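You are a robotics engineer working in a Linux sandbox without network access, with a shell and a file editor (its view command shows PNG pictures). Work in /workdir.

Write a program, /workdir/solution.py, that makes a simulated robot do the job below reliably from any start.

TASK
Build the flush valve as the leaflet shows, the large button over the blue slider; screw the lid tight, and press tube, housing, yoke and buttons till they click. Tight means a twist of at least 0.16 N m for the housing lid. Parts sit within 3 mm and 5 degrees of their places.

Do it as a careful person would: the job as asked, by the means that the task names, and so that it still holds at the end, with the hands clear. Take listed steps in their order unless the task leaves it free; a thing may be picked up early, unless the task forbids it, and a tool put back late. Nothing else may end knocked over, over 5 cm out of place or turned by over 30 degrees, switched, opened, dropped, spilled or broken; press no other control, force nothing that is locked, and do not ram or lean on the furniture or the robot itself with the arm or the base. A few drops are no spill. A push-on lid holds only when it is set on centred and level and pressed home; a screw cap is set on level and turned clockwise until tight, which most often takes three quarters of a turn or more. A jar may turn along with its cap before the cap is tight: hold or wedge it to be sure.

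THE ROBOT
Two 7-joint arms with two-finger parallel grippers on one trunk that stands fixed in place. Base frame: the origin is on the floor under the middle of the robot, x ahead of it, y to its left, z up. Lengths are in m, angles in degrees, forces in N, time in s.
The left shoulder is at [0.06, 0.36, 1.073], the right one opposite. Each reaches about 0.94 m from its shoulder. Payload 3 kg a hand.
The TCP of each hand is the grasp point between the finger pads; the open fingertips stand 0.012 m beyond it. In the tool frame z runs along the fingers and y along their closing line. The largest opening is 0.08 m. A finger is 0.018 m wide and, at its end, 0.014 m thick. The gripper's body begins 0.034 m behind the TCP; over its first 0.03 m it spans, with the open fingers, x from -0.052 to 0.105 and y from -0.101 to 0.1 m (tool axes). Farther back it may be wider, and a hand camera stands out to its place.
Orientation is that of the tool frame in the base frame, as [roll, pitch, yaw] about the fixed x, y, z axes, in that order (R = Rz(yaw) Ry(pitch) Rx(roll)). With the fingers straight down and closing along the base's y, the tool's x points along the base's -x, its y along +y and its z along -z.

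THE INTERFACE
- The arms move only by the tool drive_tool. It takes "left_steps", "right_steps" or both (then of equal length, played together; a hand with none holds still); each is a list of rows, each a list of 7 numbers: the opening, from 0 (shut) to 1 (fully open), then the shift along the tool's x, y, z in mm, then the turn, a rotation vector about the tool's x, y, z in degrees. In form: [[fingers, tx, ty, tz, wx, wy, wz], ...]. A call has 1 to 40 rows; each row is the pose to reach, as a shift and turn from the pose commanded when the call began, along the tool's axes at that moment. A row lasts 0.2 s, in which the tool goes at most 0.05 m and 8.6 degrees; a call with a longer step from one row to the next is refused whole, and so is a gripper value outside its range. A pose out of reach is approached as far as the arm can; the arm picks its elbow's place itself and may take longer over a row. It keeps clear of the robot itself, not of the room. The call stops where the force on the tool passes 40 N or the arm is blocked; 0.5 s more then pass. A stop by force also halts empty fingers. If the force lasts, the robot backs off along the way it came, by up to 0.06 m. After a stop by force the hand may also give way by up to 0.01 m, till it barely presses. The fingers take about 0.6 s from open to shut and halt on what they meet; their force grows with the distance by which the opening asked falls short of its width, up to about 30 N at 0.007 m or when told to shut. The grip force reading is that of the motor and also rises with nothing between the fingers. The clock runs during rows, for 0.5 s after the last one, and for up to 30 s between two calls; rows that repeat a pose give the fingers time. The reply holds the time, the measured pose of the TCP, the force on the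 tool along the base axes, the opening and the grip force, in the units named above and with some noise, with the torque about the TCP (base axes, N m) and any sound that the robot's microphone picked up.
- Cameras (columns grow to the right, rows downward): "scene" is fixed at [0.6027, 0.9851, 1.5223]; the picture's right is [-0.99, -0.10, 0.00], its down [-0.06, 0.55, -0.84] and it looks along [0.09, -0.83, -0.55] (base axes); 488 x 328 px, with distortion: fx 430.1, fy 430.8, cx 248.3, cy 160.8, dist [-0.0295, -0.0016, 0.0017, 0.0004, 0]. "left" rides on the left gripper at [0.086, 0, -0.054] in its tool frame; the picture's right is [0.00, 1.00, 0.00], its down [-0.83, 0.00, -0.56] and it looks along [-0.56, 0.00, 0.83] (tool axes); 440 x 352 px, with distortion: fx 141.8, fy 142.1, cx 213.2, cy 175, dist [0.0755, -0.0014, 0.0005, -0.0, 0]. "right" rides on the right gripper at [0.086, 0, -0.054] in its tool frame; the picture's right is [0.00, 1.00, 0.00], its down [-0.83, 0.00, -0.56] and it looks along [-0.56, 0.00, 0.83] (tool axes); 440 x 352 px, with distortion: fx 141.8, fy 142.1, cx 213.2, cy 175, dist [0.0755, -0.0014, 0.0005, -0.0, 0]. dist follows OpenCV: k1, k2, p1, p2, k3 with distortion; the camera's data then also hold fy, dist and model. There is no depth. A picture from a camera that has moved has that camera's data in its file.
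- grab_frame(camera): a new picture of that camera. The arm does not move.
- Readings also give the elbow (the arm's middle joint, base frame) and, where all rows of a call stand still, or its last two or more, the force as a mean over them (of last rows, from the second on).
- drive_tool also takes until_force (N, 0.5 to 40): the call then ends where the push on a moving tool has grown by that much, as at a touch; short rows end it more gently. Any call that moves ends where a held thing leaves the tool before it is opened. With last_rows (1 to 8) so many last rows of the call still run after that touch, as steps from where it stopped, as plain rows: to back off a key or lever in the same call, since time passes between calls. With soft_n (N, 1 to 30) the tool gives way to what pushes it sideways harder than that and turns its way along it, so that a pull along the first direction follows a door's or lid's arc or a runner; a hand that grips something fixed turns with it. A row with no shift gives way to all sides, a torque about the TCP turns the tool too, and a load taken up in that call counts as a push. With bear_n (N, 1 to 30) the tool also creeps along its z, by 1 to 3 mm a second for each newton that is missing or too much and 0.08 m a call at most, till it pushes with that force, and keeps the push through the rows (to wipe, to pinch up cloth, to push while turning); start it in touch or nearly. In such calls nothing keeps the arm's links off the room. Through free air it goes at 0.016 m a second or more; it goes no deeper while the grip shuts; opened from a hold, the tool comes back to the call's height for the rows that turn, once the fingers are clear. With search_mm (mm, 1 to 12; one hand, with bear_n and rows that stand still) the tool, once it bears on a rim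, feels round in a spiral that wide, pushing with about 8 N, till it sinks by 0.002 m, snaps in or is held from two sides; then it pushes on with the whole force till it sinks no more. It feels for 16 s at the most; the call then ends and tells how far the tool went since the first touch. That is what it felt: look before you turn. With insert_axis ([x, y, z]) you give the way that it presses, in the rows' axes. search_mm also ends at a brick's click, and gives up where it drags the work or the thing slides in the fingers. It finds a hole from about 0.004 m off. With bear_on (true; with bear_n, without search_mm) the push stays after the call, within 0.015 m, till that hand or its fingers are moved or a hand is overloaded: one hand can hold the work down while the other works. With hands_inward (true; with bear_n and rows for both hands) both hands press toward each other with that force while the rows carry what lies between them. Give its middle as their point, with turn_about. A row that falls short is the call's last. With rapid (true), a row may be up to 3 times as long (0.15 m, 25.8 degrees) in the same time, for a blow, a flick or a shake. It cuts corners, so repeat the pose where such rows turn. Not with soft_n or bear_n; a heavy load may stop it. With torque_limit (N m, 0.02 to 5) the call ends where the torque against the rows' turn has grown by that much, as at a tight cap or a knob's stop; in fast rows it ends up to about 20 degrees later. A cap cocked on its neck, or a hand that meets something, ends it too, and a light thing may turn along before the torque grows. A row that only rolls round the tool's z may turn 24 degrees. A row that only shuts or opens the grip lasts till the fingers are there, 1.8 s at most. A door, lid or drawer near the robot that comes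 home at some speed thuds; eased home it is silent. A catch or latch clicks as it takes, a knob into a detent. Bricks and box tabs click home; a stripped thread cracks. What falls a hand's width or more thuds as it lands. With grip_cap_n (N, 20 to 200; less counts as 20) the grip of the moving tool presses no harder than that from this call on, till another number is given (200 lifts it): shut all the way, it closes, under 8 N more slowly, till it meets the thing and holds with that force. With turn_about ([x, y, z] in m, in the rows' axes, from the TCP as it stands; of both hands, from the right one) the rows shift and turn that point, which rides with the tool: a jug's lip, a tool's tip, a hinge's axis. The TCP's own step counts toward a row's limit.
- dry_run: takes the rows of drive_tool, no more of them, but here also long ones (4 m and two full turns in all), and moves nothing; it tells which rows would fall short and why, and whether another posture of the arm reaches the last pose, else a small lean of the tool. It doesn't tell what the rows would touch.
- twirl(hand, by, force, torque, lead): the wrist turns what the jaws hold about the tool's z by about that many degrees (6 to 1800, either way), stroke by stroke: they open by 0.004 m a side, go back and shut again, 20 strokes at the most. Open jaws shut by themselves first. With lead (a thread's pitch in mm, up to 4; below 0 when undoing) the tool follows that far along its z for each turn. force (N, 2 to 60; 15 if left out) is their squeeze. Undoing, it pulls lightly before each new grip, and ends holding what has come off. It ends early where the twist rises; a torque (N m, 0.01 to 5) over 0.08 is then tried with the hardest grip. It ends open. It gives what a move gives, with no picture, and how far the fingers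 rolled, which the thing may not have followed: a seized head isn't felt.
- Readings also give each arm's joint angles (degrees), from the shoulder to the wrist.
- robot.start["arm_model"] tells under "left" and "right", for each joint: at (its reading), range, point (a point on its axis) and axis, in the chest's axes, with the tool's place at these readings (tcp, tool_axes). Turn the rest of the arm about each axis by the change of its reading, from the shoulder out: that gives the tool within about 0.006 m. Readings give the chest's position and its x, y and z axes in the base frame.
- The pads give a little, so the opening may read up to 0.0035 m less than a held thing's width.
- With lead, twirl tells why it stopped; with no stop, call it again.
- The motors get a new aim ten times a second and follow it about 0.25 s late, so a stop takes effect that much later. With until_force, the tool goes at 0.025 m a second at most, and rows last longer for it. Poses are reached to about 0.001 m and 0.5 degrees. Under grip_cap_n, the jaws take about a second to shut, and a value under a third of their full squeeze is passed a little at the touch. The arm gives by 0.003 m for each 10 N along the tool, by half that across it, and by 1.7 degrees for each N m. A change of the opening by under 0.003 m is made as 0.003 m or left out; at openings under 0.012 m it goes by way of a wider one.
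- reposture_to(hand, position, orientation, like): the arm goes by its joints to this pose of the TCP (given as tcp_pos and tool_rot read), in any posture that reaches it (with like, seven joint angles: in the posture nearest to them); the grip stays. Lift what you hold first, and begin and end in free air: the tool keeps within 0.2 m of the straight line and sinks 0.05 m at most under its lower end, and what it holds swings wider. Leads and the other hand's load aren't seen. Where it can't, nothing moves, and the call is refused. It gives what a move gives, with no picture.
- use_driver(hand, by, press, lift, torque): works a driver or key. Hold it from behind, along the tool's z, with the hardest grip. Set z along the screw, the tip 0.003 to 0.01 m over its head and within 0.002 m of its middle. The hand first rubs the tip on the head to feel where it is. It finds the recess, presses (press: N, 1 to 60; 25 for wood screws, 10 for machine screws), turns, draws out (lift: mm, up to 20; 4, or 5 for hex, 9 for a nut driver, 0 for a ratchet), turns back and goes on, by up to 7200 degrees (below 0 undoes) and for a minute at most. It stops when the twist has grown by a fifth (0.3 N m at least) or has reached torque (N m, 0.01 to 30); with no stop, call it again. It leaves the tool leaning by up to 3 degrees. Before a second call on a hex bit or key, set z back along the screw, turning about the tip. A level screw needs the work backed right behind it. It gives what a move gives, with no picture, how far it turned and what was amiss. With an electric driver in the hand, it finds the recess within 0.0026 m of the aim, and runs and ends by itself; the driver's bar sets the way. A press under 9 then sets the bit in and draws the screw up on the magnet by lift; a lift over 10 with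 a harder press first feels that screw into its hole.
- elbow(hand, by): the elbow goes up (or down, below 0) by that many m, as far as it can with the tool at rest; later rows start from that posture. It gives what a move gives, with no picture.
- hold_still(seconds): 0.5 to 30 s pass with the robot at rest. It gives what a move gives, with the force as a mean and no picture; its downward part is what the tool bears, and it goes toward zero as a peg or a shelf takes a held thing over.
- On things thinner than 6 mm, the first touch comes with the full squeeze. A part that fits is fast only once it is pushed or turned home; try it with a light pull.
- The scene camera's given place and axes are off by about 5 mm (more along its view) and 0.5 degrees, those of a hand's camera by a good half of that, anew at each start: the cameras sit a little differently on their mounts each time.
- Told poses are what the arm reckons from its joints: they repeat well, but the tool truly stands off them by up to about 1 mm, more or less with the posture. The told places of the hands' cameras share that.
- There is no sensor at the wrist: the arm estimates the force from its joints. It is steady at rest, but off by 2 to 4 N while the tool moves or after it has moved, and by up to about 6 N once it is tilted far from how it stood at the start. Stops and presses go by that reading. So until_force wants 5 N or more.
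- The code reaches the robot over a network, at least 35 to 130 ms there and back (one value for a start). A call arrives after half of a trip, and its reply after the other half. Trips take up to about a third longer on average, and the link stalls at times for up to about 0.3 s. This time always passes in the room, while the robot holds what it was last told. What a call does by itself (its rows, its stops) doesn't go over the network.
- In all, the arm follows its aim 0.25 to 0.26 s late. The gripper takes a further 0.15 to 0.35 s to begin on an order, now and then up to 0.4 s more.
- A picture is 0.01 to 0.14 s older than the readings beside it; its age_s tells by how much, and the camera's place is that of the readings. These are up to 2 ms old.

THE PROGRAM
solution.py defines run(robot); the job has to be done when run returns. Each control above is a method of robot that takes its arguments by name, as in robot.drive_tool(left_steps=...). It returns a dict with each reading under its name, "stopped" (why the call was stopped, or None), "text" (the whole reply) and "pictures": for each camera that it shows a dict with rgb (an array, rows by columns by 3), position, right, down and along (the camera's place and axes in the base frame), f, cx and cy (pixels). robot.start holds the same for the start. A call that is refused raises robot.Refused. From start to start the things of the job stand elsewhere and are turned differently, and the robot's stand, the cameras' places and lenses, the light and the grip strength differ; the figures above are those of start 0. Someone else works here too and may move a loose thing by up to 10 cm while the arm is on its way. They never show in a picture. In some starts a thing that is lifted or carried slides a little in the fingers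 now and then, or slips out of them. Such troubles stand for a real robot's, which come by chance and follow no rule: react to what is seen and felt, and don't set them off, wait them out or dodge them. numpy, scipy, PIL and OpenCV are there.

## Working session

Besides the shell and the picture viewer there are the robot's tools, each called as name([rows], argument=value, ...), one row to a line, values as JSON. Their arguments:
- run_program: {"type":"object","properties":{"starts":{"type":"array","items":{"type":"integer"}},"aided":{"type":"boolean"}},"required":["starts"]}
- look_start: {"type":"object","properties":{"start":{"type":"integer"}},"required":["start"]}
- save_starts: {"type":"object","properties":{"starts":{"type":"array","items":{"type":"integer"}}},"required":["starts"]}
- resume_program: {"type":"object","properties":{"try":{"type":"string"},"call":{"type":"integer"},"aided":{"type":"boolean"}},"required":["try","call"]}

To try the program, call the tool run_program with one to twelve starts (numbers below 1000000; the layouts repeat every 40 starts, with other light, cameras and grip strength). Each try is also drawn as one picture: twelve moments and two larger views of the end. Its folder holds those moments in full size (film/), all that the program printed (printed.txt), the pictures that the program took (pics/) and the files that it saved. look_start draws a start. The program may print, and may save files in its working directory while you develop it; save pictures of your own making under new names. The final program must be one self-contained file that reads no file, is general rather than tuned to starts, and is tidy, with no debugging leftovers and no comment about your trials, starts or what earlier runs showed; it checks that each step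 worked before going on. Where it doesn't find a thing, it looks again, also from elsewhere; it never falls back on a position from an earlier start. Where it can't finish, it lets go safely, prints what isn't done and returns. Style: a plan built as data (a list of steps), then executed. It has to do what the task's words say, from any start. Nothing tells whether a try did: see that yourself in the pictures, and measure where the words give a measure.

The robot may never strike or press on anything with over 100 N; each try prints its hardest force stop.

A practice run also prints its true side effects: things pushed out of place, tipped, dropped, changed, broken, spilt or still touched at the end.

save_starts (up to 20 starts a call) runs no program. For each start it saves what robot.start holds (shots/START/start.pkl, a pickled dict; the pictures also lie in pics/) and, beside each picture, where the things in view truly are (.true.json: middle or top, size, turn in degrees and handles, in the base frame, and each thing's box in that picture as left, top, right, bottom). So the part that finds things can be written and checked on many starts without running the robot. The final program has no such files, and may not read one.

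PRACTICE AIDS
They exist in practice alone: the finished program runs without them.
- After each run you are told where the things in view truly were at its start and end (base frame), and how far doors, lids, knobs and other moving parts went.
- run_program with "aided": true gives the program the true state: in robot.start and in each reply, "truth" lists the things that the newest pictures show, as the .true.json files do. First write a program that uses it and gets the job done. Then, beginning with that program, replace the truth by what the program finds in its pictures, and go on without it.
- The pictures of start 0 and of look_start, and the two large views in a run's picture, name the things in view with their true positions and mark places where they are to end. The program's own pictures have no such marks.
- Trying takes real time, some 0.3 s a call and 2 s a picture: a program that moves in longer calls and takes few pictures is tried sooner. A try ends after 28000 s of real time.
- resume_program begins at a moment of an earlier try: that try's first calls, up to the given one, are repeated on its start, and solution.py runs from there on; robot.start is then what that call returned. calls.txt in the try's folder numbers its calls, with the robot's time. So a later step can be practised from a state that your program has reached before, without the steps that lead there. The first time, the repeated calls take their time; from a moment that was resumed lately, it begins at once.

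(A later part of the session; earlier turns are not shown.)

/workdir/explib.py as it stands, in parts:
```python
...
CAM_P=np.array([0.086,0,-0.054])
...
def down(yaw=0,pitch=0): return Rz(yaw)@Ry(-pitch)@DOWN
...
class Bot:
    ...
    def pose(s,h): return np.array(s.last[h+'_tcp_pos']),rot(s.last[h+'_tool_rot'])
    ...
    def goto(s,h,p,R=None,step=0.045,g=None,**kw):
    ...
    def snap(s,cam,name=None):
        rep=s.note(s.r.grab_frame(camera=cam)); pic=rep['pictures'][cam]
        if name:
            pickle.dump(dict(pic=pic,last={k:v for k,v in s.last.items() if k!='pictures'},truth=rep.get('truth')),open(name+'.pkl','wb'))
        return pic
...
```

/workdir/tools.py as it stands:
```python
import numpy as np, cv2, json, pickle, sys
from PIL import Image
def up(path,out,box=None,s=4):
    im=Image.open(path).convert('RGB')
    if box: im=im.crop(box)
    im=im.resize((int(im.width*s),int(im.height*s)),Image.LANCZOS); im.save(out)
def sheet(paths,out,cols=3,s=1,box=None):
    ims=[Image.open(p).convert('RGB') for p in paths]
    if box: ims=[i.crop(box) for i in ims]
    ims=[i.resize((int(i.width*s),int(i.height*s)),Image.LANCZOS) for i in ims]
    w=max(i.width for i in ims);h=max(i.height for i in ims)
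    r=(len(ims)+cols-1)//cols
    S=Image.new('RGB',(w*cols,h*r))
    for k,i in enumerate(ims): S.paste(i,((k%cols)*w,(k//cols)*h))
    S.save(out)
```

```bash
cd /workdir; ls runs/003_start15 runs/003_start15/pics; cat runs/003_start15/calls.txt | cut -c1-300 | head -30; head -c 600 runs/003_start15/printed.txt; python3 -c "
import pickle,numpy as np
from PIL import Image
d=pickle.load(open('runs/003_start15/p11.pkl','rb'))
print(d['last']['text'])
Image.fromarray(d['pic']['rgb'][::-1,::-1]).resize((1760,1408),Image.LANCZOS).save('tmp/a.png')
"
```

```text
runs/003_start15:
all.pkl
calls.txt
film
film.png
p00.pkl
p01.pkl
p02.pkl
p03.pkl
p10.pkl
p11.pkl
p12.pkl
p13.pkl
p20.pkl
p21.pkl
p22.pkl
p23.pkl
pics
printed.txt
solution.py

runs/003_start15/pics:
000_left.json
000_left.png
000_right.json
000_right.png
000_scene.json
000_scene.png
003_left.json
003_left.png
006_left.json
006_left.png
008_left.json
008_left.png
010_left.json
010_left.png
012_left.json
012_left.png
014_left.json
014_left.png
016_left.json
016_left.png
019_left.json
019_left.png
021_left.json
021_left.png
023_left.json
023_left.png
025_left.json
025_left.png
027_left.json
027_left.png
029_left.json
029_left.png
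1 1.8 s drive_tool
2 3.9 s drive_tool
3 4.0 s grab_frame
4 5.3 s drive_tool
5 5.4 s grab_frame
6 6.2 s drive_tool
7 6.3 s grab_frame
8 7.1 s drive_tool
9 7.2 s grab_frame
10 8.1 s drive_tool
11 8.2 s grab_frame
12 9.1 s drive_tool
13 9.2 s grab_frame
14 10.0 s drive_tool
15 10.1 s grab_frame
16 10.9 s drive_tool
17 11.1 s grab_frame
18 11.9 s drive_tool
19 12.0 s grab_frame
20 13.0 s drive_tool
21 13.1 s grab_frame
22 13.9 s drive_tool
23 14.0 s grab_frame
24 14.8 s drive_tool
25 14.9 s grab_frame
26 15.7 s drive_tool
27 15.8 s grab_frame
['Refused', 'start']
[{'name': 'valve seat', 'centre': [0.738, -0.047, 0.761], 'size': [0.088, 0.088, 0.043], 'yaw': -104.0, 'tilt': 0, 'foot_top_z': [0.74, 0.783]}, {'name': 'valve seal', 'centre': [0.627, -0.048, 0.748], 'size': [0.048, 0.048, 0.016], 'yaw': -125.0, 'tilt': 0, 'foot_top_z': [0.74, 0.756]}, {'name': 'ring float', 'centre': [0.629, 0.156, 0.757], 'size': [0.044, 0.044, 0.034], 'yaw': -92.0, 'tilt': 0, 'foot_top_z': [0.74, 0.774]}, {'name': 'guide post', 'centre': [0.792, -0.319, 0.788], 'size': [0.008, 0.008, 0.08], 'yaw': -102.0, 'tilt': 0, 'foot_top_z': [0.748, 0.828]}, {'naclock: 10.0
left_tcp_pos: [0.8677, 0.0599, 1.0078]
left_tool_rot: [180.0, 20.2, -179.7]
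left_wrist_force: [0.9, 0.5, 0.5]
left_wrist_torque: [-0.29, 0.37, -0.15]
left_grip_width: 0.08
left_grip_force: 0.1
left_joint angles: [22.3, 66.0, -1.5, 29.1, -6.7, 66.3, 23.9]
left_elbow: [0.3591, 0.24, 1.1259]
left hand out of reach, approached as far as the arm can: row 1 (row 1: the arm is stretched; short by 0.036 m and 0.0 degrees)
right_tcp_pos: [0.4504, -0.4497, 1.0501]
right_tool_rot: [-180.0, 0.1, 180.0]
right_wrist_force: [-1.4, 1.3, 0.2]
right_wrist_torque: [-0.1, -0.15, 0.01]
right_grip_width: 0.08
right_grip_force: 0.1
right_joint angles: [-4.8, -24.6, -7.8, 147.1, -3.8, 57.3, -9.8]
right_elbow: [0.0021, -0.3661, 1.3941]
left joints allow a turn about the tool's z of: [230.0, -100.0]
chest position: [-0.0001, -0.0001, 1.0731]
chest axes: [[1.0, 0.0, 0.0], [0.0, 1.0, 0.0], [0.0, 0.0, 1.0]]
```

View /workdir/tmp/a.png

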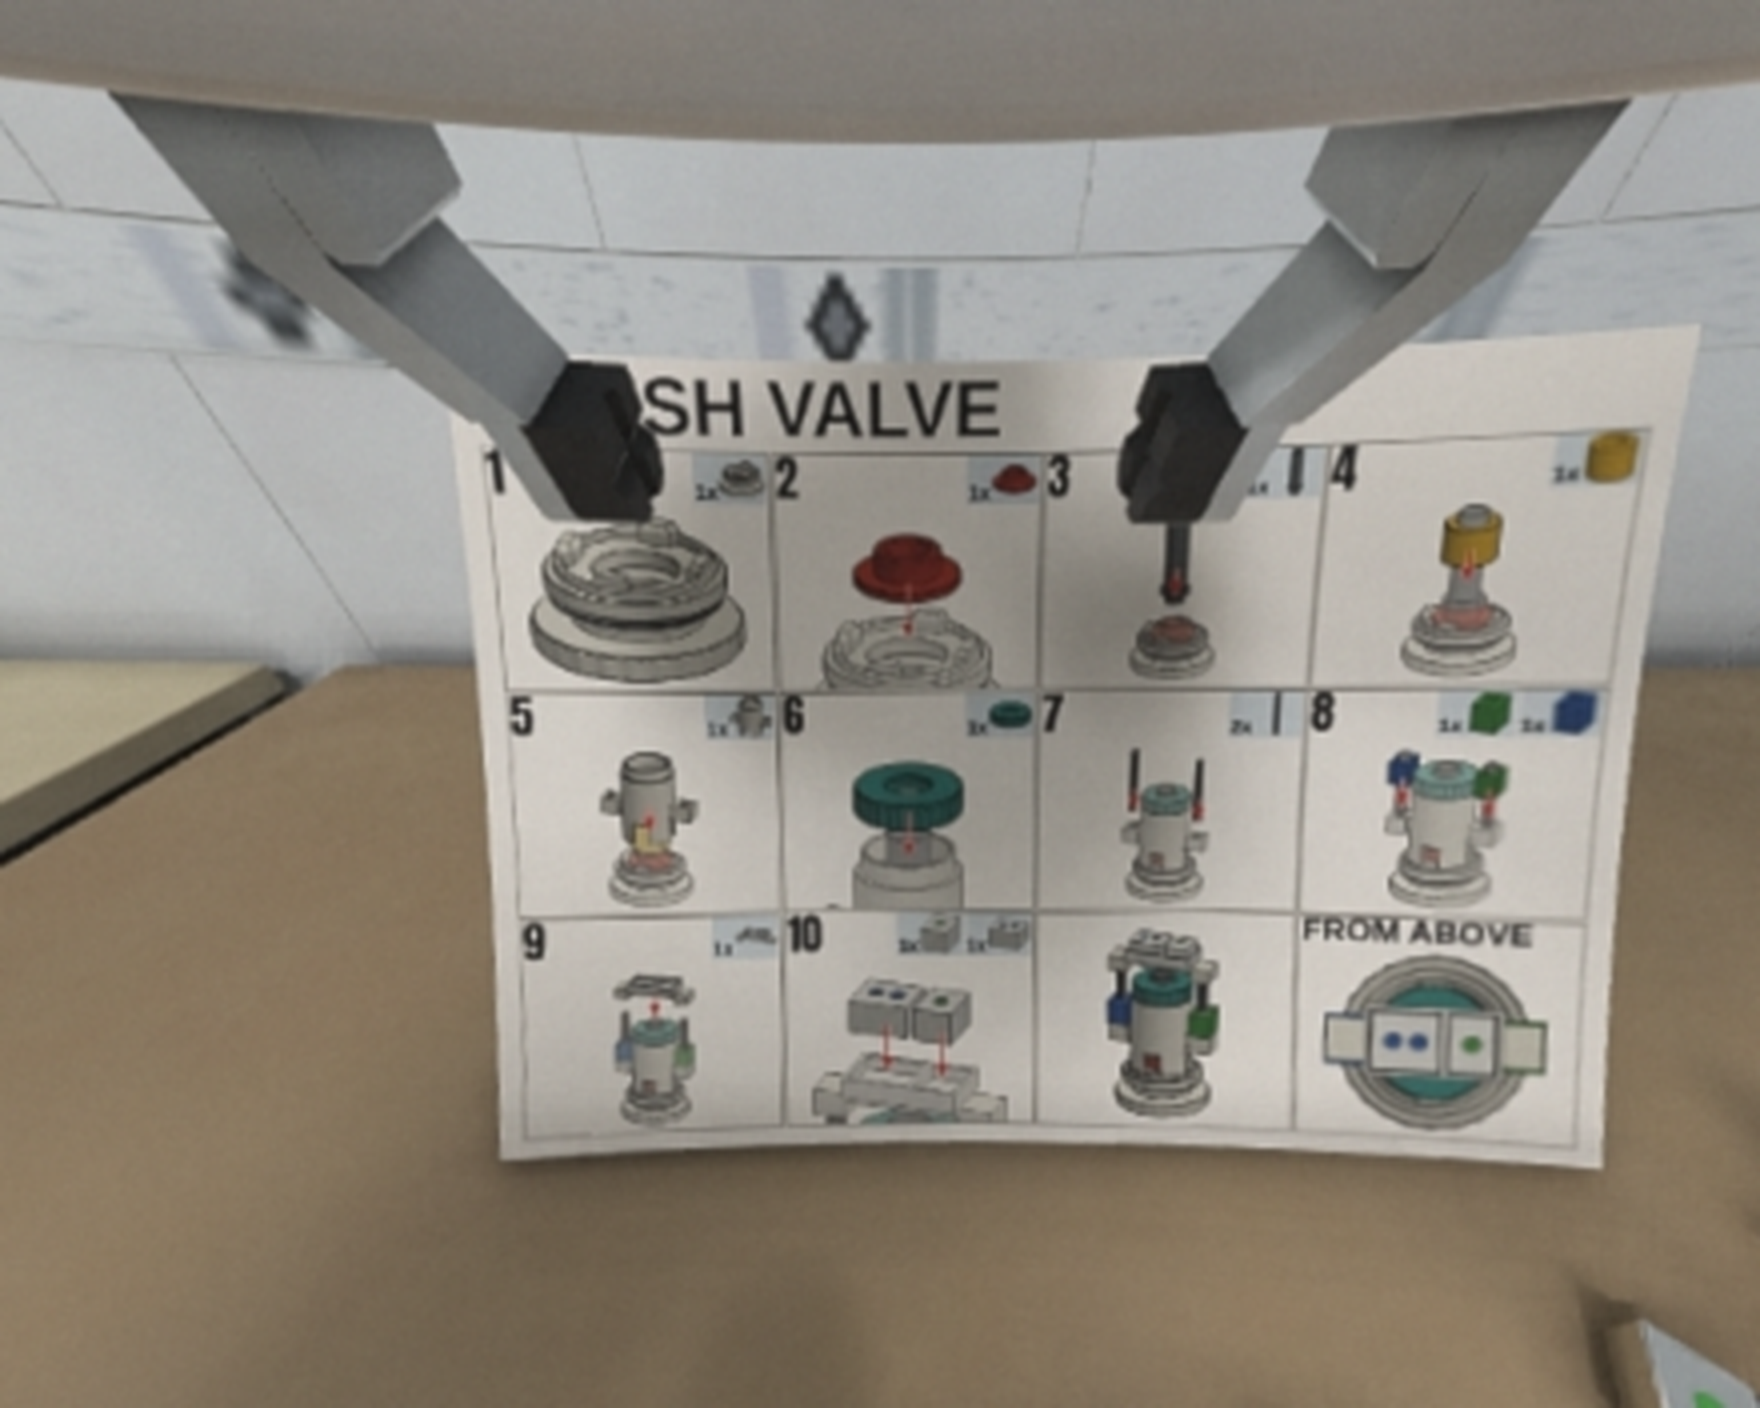

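View /workdir/runs/003_start15/film.png

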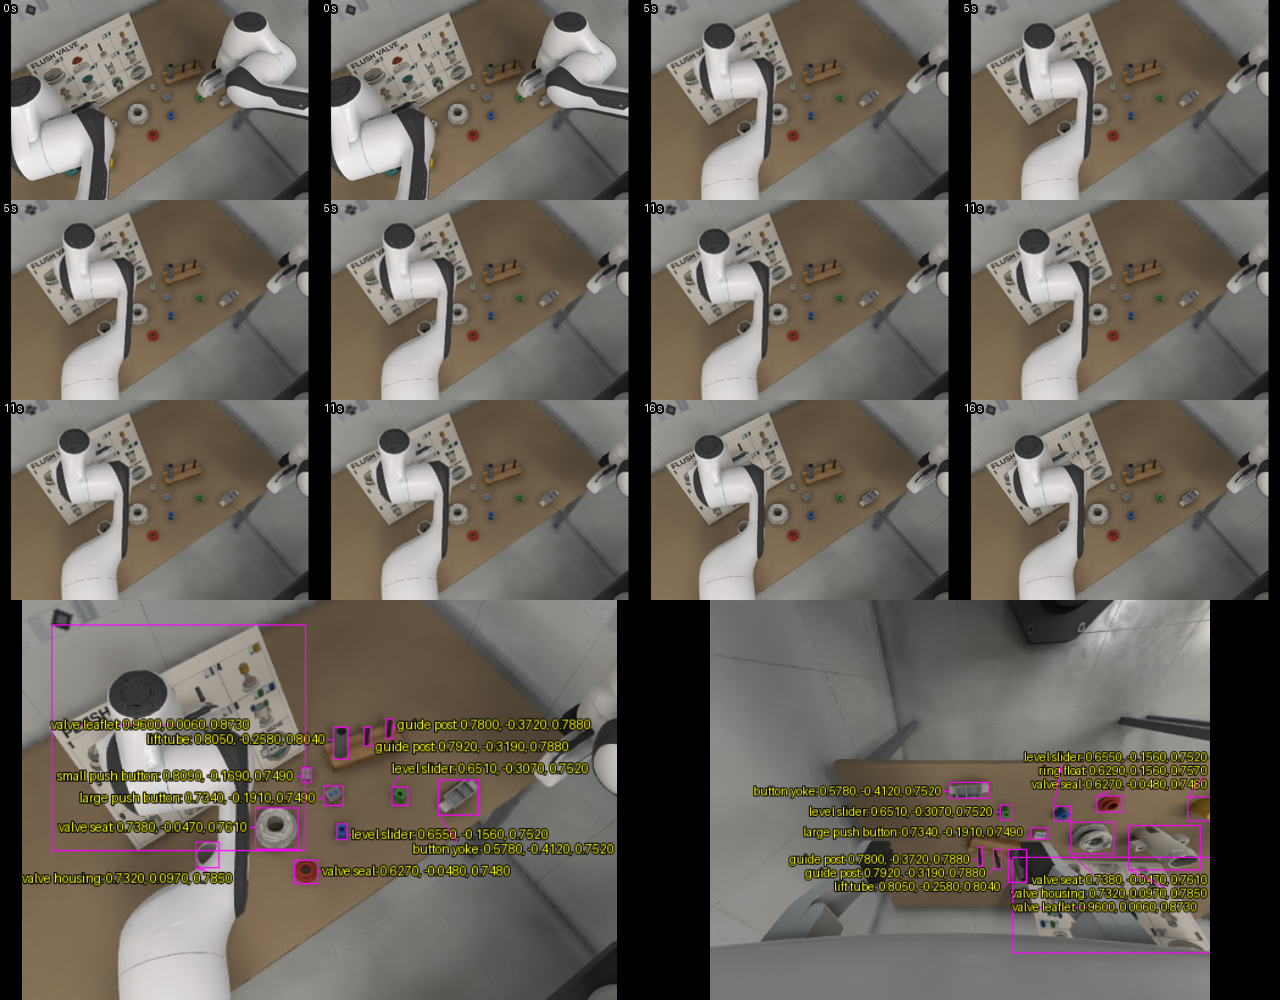

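```bash
cd /workdir; ls -la runs/003_start15/film; file runs/003_start15/film/* 2>/dev/null| head -20
```

```text
total 2328
drwxr-xr-x 2 agent agent   4096 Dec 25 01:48 .
drwxr-xr-x 4 agent agent   4096 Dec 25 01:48 ..
-rw-r--r-- 1 agent agent 225837 Jan  1  1970 00_0s.png
-rw-r--r-- 1 agent agent 225837 Jan  1  1970 01_0s.png
-rw-r--r-- 1 agent agent 184463 Jan  1  1970 02_5s.png
-rw-r--r-- 1 agent agent 184463 Jan  1  1970 03_5s.png
-rw-r--r-- 1 agent agent 184463 Jan  1  1970 04_5s.png
-rw-r--r-- 1 agent agent 184463 Jan  1  1970 05_5s.png
-rw-r--r-- 1 agent agent 184658 Jan  1  1970 06_11s.png
-rw-r--r-- 1 agent agent 184658 Jan  1  1970 07_11s.png
-rw-r--r-- 1 agent agent 184658 Jan  1  1970 08_11s.png
-rw-r--r-- 1 agent agent 184658 Jan  1  1970 09_11s.png
-rw-r--r-- 1 agent agent 204610 Jan  1  1970 10_16s.png
-rw-r--r-- 1 agent agent 204610 Jan  1  1970 11_16s.png
```

```bash
cd /workdir; cat > e2.py <<'E'
def run(robot):
    b=Bot(robot)
    T={}
    for t in robot.start['truth']: T.setdefault(t['name'],[]).append(t)
    def cam_at(h,c,R,z):
        p=np.array([c[0],c[1],z])-R@CAM_P
        p0,R0=b.pose(h)
        return p
    def look(h,name,tag,yaws,hz,offs,k=0,safe=0.90):
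        t=T[name][k]; c=np.array(t['centre']); top=t['foot_top_z'][1]
        for yaw in yaws:
            R=down(yaw)
            first=True
            for off,z in zip(offs,hz):
                cc=c+off*(R@np.array([1,0,0]))
                p=cam_at(h,cc,R,z)
                if first:
                    p0,R0=b.pose(h)
                    b.goto(h,[p0[0],p0[1],max(safe,p0[2])])
                    y0=b.yaw.get(h,0)
                    if abs(yaw-y0)>120: b.goto(h,[p0[0],p0[1],max(safe,p0[2])],down((yaw+y0)/2))
                    b.goto(h,[p[0],p[1],safe],R); b.yaw[h]=yaw
                first=False
                b.goto(h,p,R)
                b.snap(h,f'{tag}_{yaw}_{int(off*1000)}')
    b.yaw={}
    b.goto('left',[0.45,0.35,1.05],down())
    look('right','button yoke','yoke',[0,90,180],[0.825,0.825],[0,0.045])
    look('right','large push button','large',[90,180],[0.825,0.825],[0,0.045])
    look('right','small push button','small',[0],[0.825,0.825],[0,0.045])
    look('right','level slider','slider',[0],[0.83,0.83],[0,0.045],k=1)
    look('right','valve seat','seat',[0,-60,90,180],[0.845,0.85],[0,0.045])
    p0,_=b.pose('right'); b.goto('right',[p0[0],p0[1],0.95]); b.goto('right',[0.45,-0.4,1.0],down(90))
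    look('left','valve housing','hous',[0,-90,-180],[0.90,0.90],[0,0.05])
    look('left','housing lid','lid',[-180],[0.87],[0])
E
cat explib.py e2.py > solution.py; python3 -c "
import json
for x in json.load(open('shots/5/pics/000_scene.true.json'))['things']: print(x['name'],x['centre'],x['yaw'])"
```

```text
valve seat [0.724, -0.065, 0.761] -110.0
valve seal [0.584, -0.025, 0.748] -77.0
ring float [0.586, 0.072, 0.757] -126.0
guide post [0.86, -0.331, 0.788] -120.0
level slider [0.647, -0.243, 0.752] -118.0
guide post [0.833, -0.378, 0.788] -120.0
level slider [0.557, -0.225, 0.752] -100.0
lift tube [0.892, -0.278, 0.804] -120.0
valve housing [0.7, 0.146, 0.785] -72.0
housing lid [0.691, 0.284, 0.748] -111.0
button yoke [0.706, -0.463, 0.752] -67.0
large push button [0.728, -0.246, 0.749] -69.0
small push button [0.663, -0.323, 0.749] -65.0
post stand [0.862, -0.328, 0.754] -120.0
```

run_program(starts=[5], aided=true)

```text
start 5: the program ran to its end; ended at 115 s after 93 calls; force stops 0; side effects: none; picture: runs/004_start5/film.png
truly, at the start (base frame, m): valve seat middle [0.724, -0.065, 0.761], turned -110.0 degrees; valve seal middle [0.584, -0.025, 0.748], turned -77.0 degrees; ring float middle [0.586, 0.072, 0.757], turned -126.0 degrees; guide post middle [0.86, -0.331, 0.788], turned -120.0 degrees; level slider middle [0.647, -0.243, 0.752], turned -118.0 degrees; guide post middle [0.833, -0.378, 0.788], turned -120.0 degrees; level slider middle [0.557, -0.225, 0.752], turned -100.0 degrees; lift tube middle [0.892, -0.278, 0.804], turned -120.0 degrees; valve housing middle [0.7, 0.146, 0.785], turned -72.0 degrees; housing lid middle [0.691, 0.284, 0.748], turned -111.0 degrees; button yoke middle [0.706, -0.463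, 0.752], turned -67.0 degrees; large push button middle [0.728, -0.246, 0.749], turned -69.0 degrees; small push button middle [0.663, -0.323, 0.749], turned -65.0 degrees; post stand middle [0.862, -0.328, 0.754], turned -120.0 degrees
truly, at the end (base frame, m): valve seat middle [0.724, -0.065, 0.761], turned -110.0 degrees; valve seal middle [0.584, -0.025, 0.748], turned -77.0 degrees; ring float middle [0.586, 0.072, 0.757], turned -126.0 degrees; guide post middle [0.86, -0.331, 0.788], turned -120.0 degrees; level slider middle [0.647, -0.243, 0.752], turned -118.0 degrees; guide post middle [0.833, -0.378, 0.788], turned -120.0 degrees; level slider middle [0.557, -0.225, 0.752], turned -100.0 degrees; lift tube middle [0.892, -0.278, 0.804], turned -120.0 degrees; valve housing middle [0.7, 0.146, 0.785], turned -72.0 degrees; housing lid middle [0.691, 0.284, 0.748], turned -111.0 degrees; button yoke middle [0.706, -0.463, 0.752], turned -67.0 degrees; large push button middle [0.728, -0.246, 0.749], turned -69.0 degrees; small push button middle [0.663, -0.323, 0.749], turned -65.0 degrees
```

```bash
cd /workdir; cat >> tools.py <<'E'
def project(pic,P):
    P=np.asarray(P,float); d=P-np.asarray(pic['position'])
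    z=d@np.asarray(pic['along']); x=d@np.asarray(pic['right'])/z; y=d@np.asarray(pic['down'])/z
    k1,k2,p1,p2,k3=pic['dist']; r2=x*x+y*y; g=1+k1*r2+k2*r2*r2+k3*r2**3
    xd=x*g+2*p1*x*y+p2*(r2+2*x*x); yd=y*g+p1*(r2+2*y*y)+2*p2*x*y
    return np.stack([pic['f']*xd+pic['cx'],pic['fy']*yd+pic['cy']],-1)
def ortho(pic,c,yaw,half,z,ppm=8000,grid=True,gain=1.0):
    n=int(2*half*ppm); u=(np.arange(n)-(n-1)/2)/ppm
    U,V=np.meshgrid(u,-u); a=np.radians(yaw)
    P=np.stack([c[0]+U*np.cos(a)-V*np.sin(a),c[1]+U*np.sin(a)+V*np.cos(a),np.full_like(U,z)],-1)
    uv=project(pic,P).astype(np.float32)
    im=cv2.remap(pic['rgb'],uv[...,0],uv[...,1],cv2.INTER_CUBIC)
    im=np.clip(im*gain,0,255).astype(np.uint8)
    if grid:
        for k in range(-int(half*100),int(half*100)+1):
            for j in range(-int(half*100),int(half*100)+1):
                cv2.circle(im,(int(round((n-1)/2+k*0.01*ppm)),int(round((n-1)/2-j*0.01*ppm))),2 if (k or j) else 4,(255,0,255),-1)
    return im
def virt(pic,c,half,n=600,gain=1.0,up=(0,0,1)):
    o=np.asarray(pic['position']); a=np.asarray(c)-o; d=np.linalg.norm(a); a/=d
    up=np.array(up,float)
    if abs(a@up)>0.97: up=-np.asarray(pic['down'])
    r=np.cross(a,up); r/=np.linalg.norm(r); dn=np.cross(a,r)
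    u=np.linspace(-half,half,n); U,V=np.meshgrid(u,u)
    P=np.asarray(c)+U[...,None]*r+V[...,None]*dn
    uv=project(pic,P).astype(np.float32)
    im=cv2.remap(pic['rgb'],uv[...,0],uv[...,1],cv2.INTER_CUBIC)
    return np.clip(im*gain,0,255).astype(np.uint8)
def tile(ims,out,cols=3,labels=None):
    h=max(i.shape[0] for i in ims); w=max(i.shape[1] for i in ims); r=(len(ims)+cols-1)//cols
    S=np.zeros((h*r,w*cols,3),np.uint8)
    for k,i in enumerate(ims):
        i=np.ascontiguousarray(i)
        if labels: i=cv2.putText(i.copy(),str(labels[k]),(4,16),0,0.55,(255,255,0),1,cv2.LINE_AA)
        S[(k//cols)*h:(k//cols)*h+i.shape[0],(k%cols)*w:(k%cols)*w+i.shape[1]]=i
    Image.fromarray(S).save(out)
def L(p): return pickle.load(open(p,'rb'))
E
grep goto runs/004_start5/printed.txt; python3 -c "
from tools import *
import glob
fs=sorted(glob.glob('runs/004_start5/seat_*.pkl'))
tile([virt(L(f)['pic'],[0.724,-0.065,0.77],0.055,gain=1.3) for f in fs],'tmp/a.png',3,[f.split('/')[-1] for f in fs])
"
```

```text
(no output)
```

View /workdir/tmp/a.png

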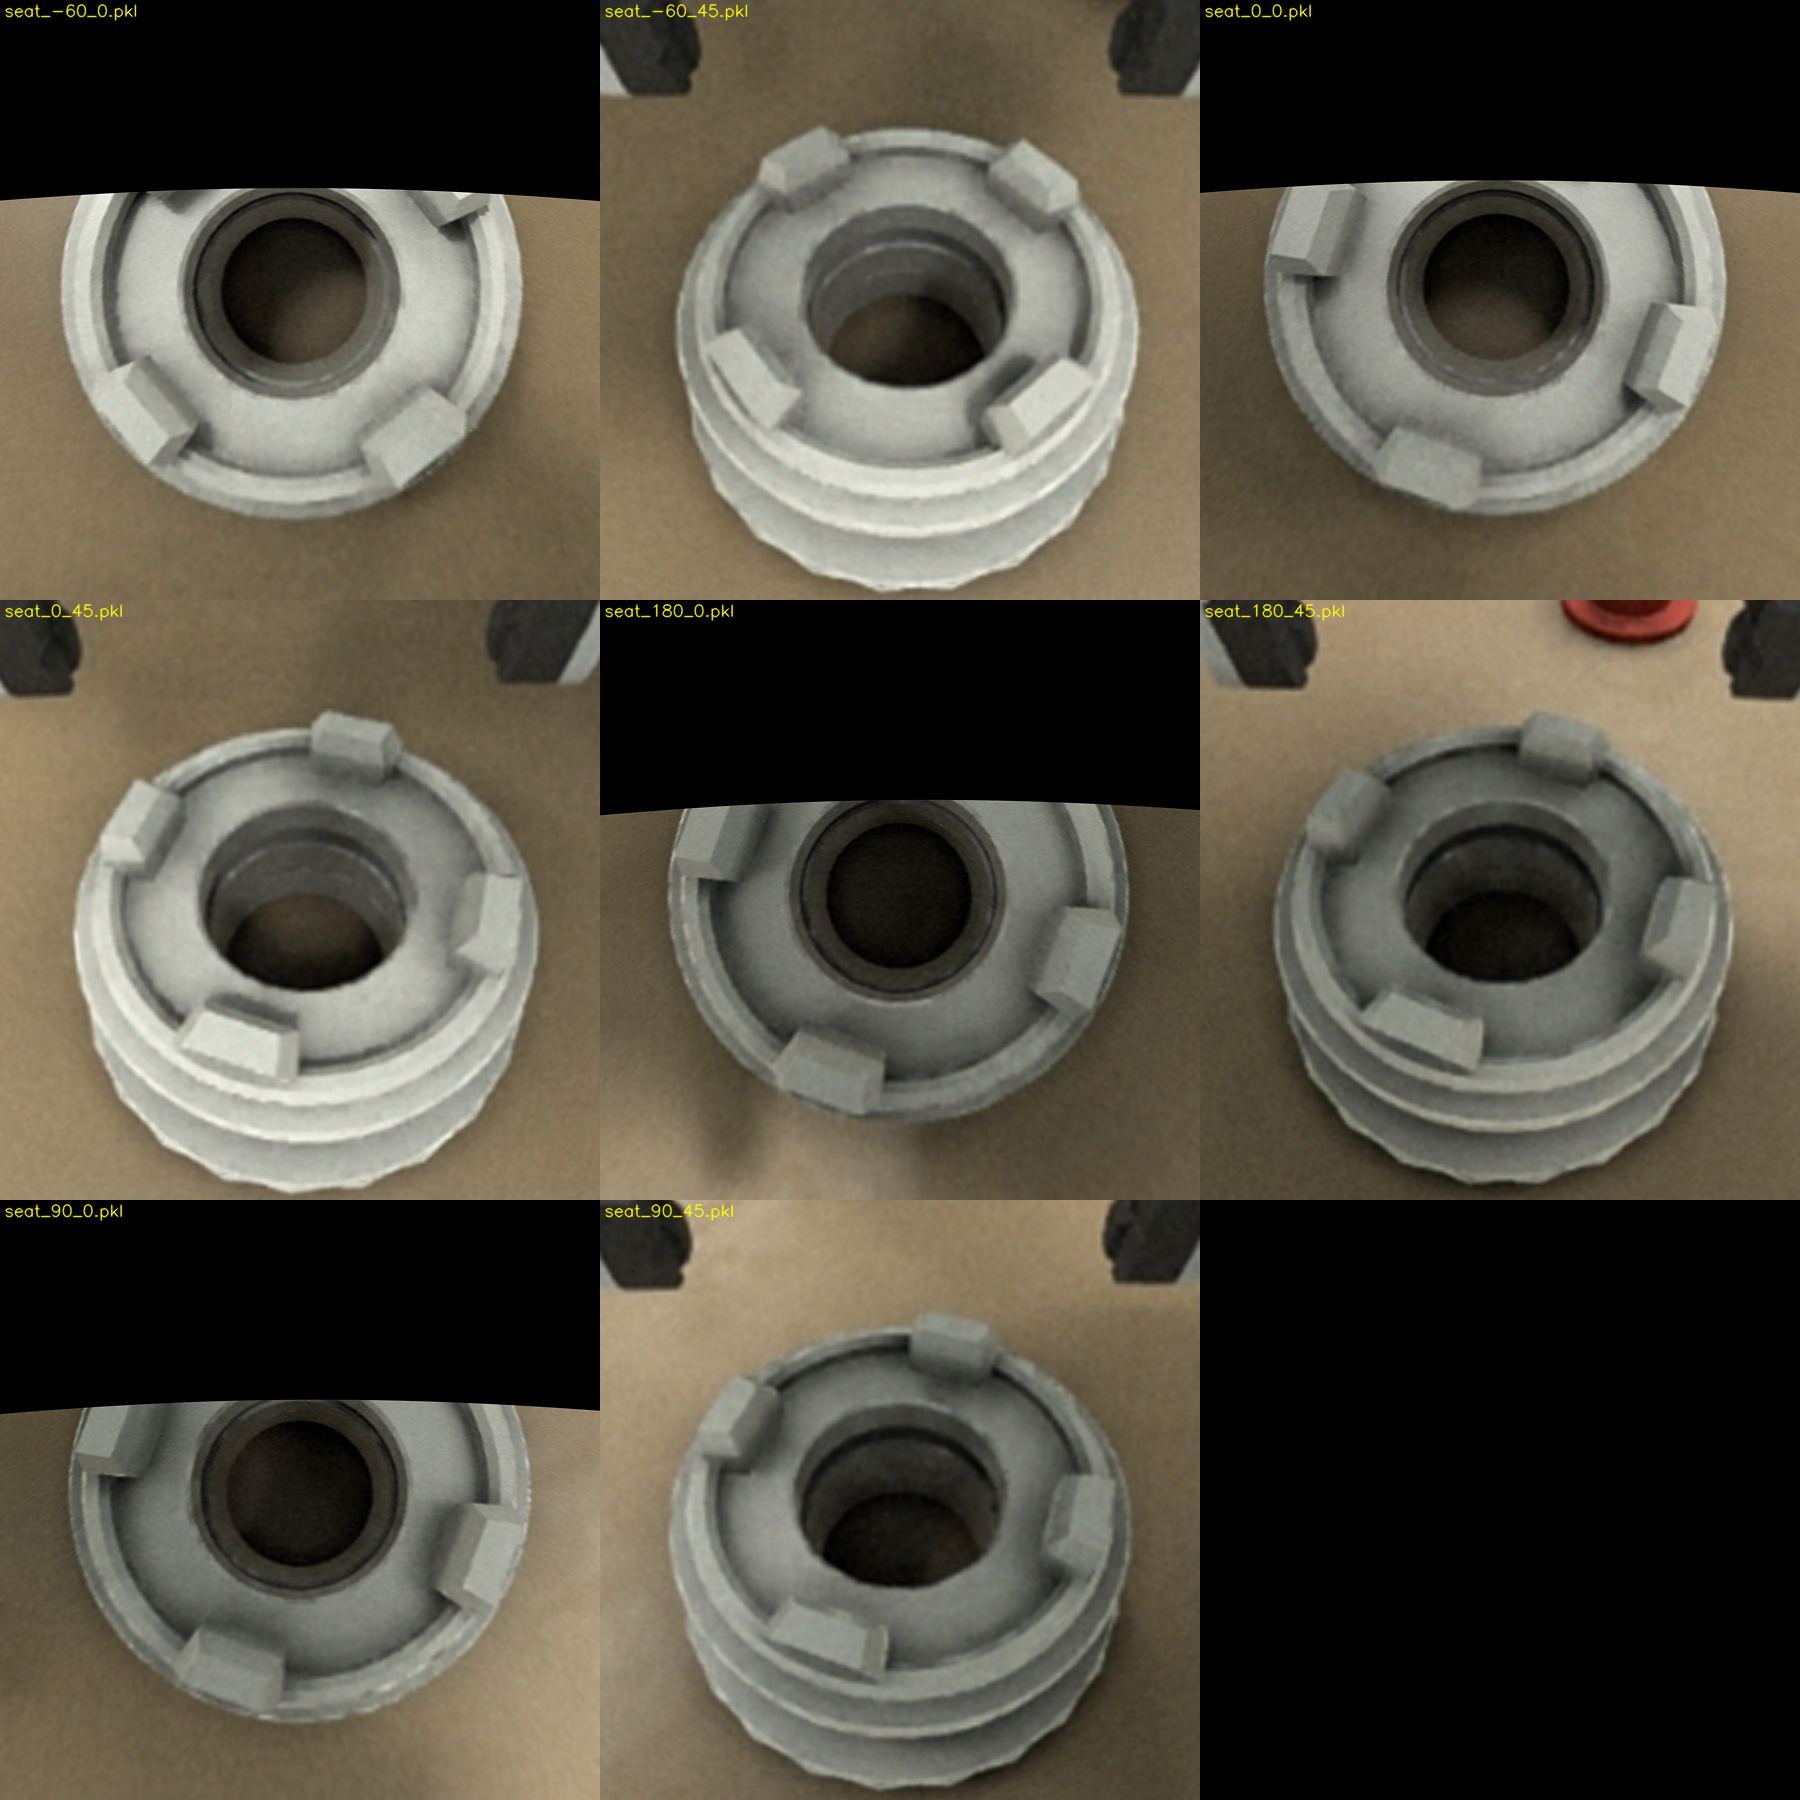

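```bash
cd /workdir; python3 -c "
from tools import *
import glob
fs=sorted(glob.glob('runs/004_start5/hous_*.pkl'))
tile([virt(L(f)['pic'],[0.700,0.146,0.79],0.065,gain=1.3) for f in fs],'tmp/a.png',3,[f.split('/')[-1] for f in fs])
fs=sorted(glob.glob('runs/004_start5/yoke_*.pkl'))
tile([virt(L(f)['pic'],[0.706,-0.463,0.755],0.06,gain=1.3) for f in fs],'tmp/b.png',3,[f.split('/')[-1] for f in fs])
ims=[];lab=[]
for t,c in [('large',[0.728,-0.246,0.75]),('small',[0.663,-0.323,0.75]),('slider',[0.557,-0.225,0.755]),('lid',[0.691,0.284,0.75])]:
  for f in sorted(glob.glob(f'runs/004_start5/{t}_*.pkl')):
    ims.append(virt(L(f)['pic'],c,0.035,n=400,gain=1.3)); lab.append(f.split('/')[-1])
tile(ims,'tmp/c.png',4,lab)
"
```

```text
(no output)
```

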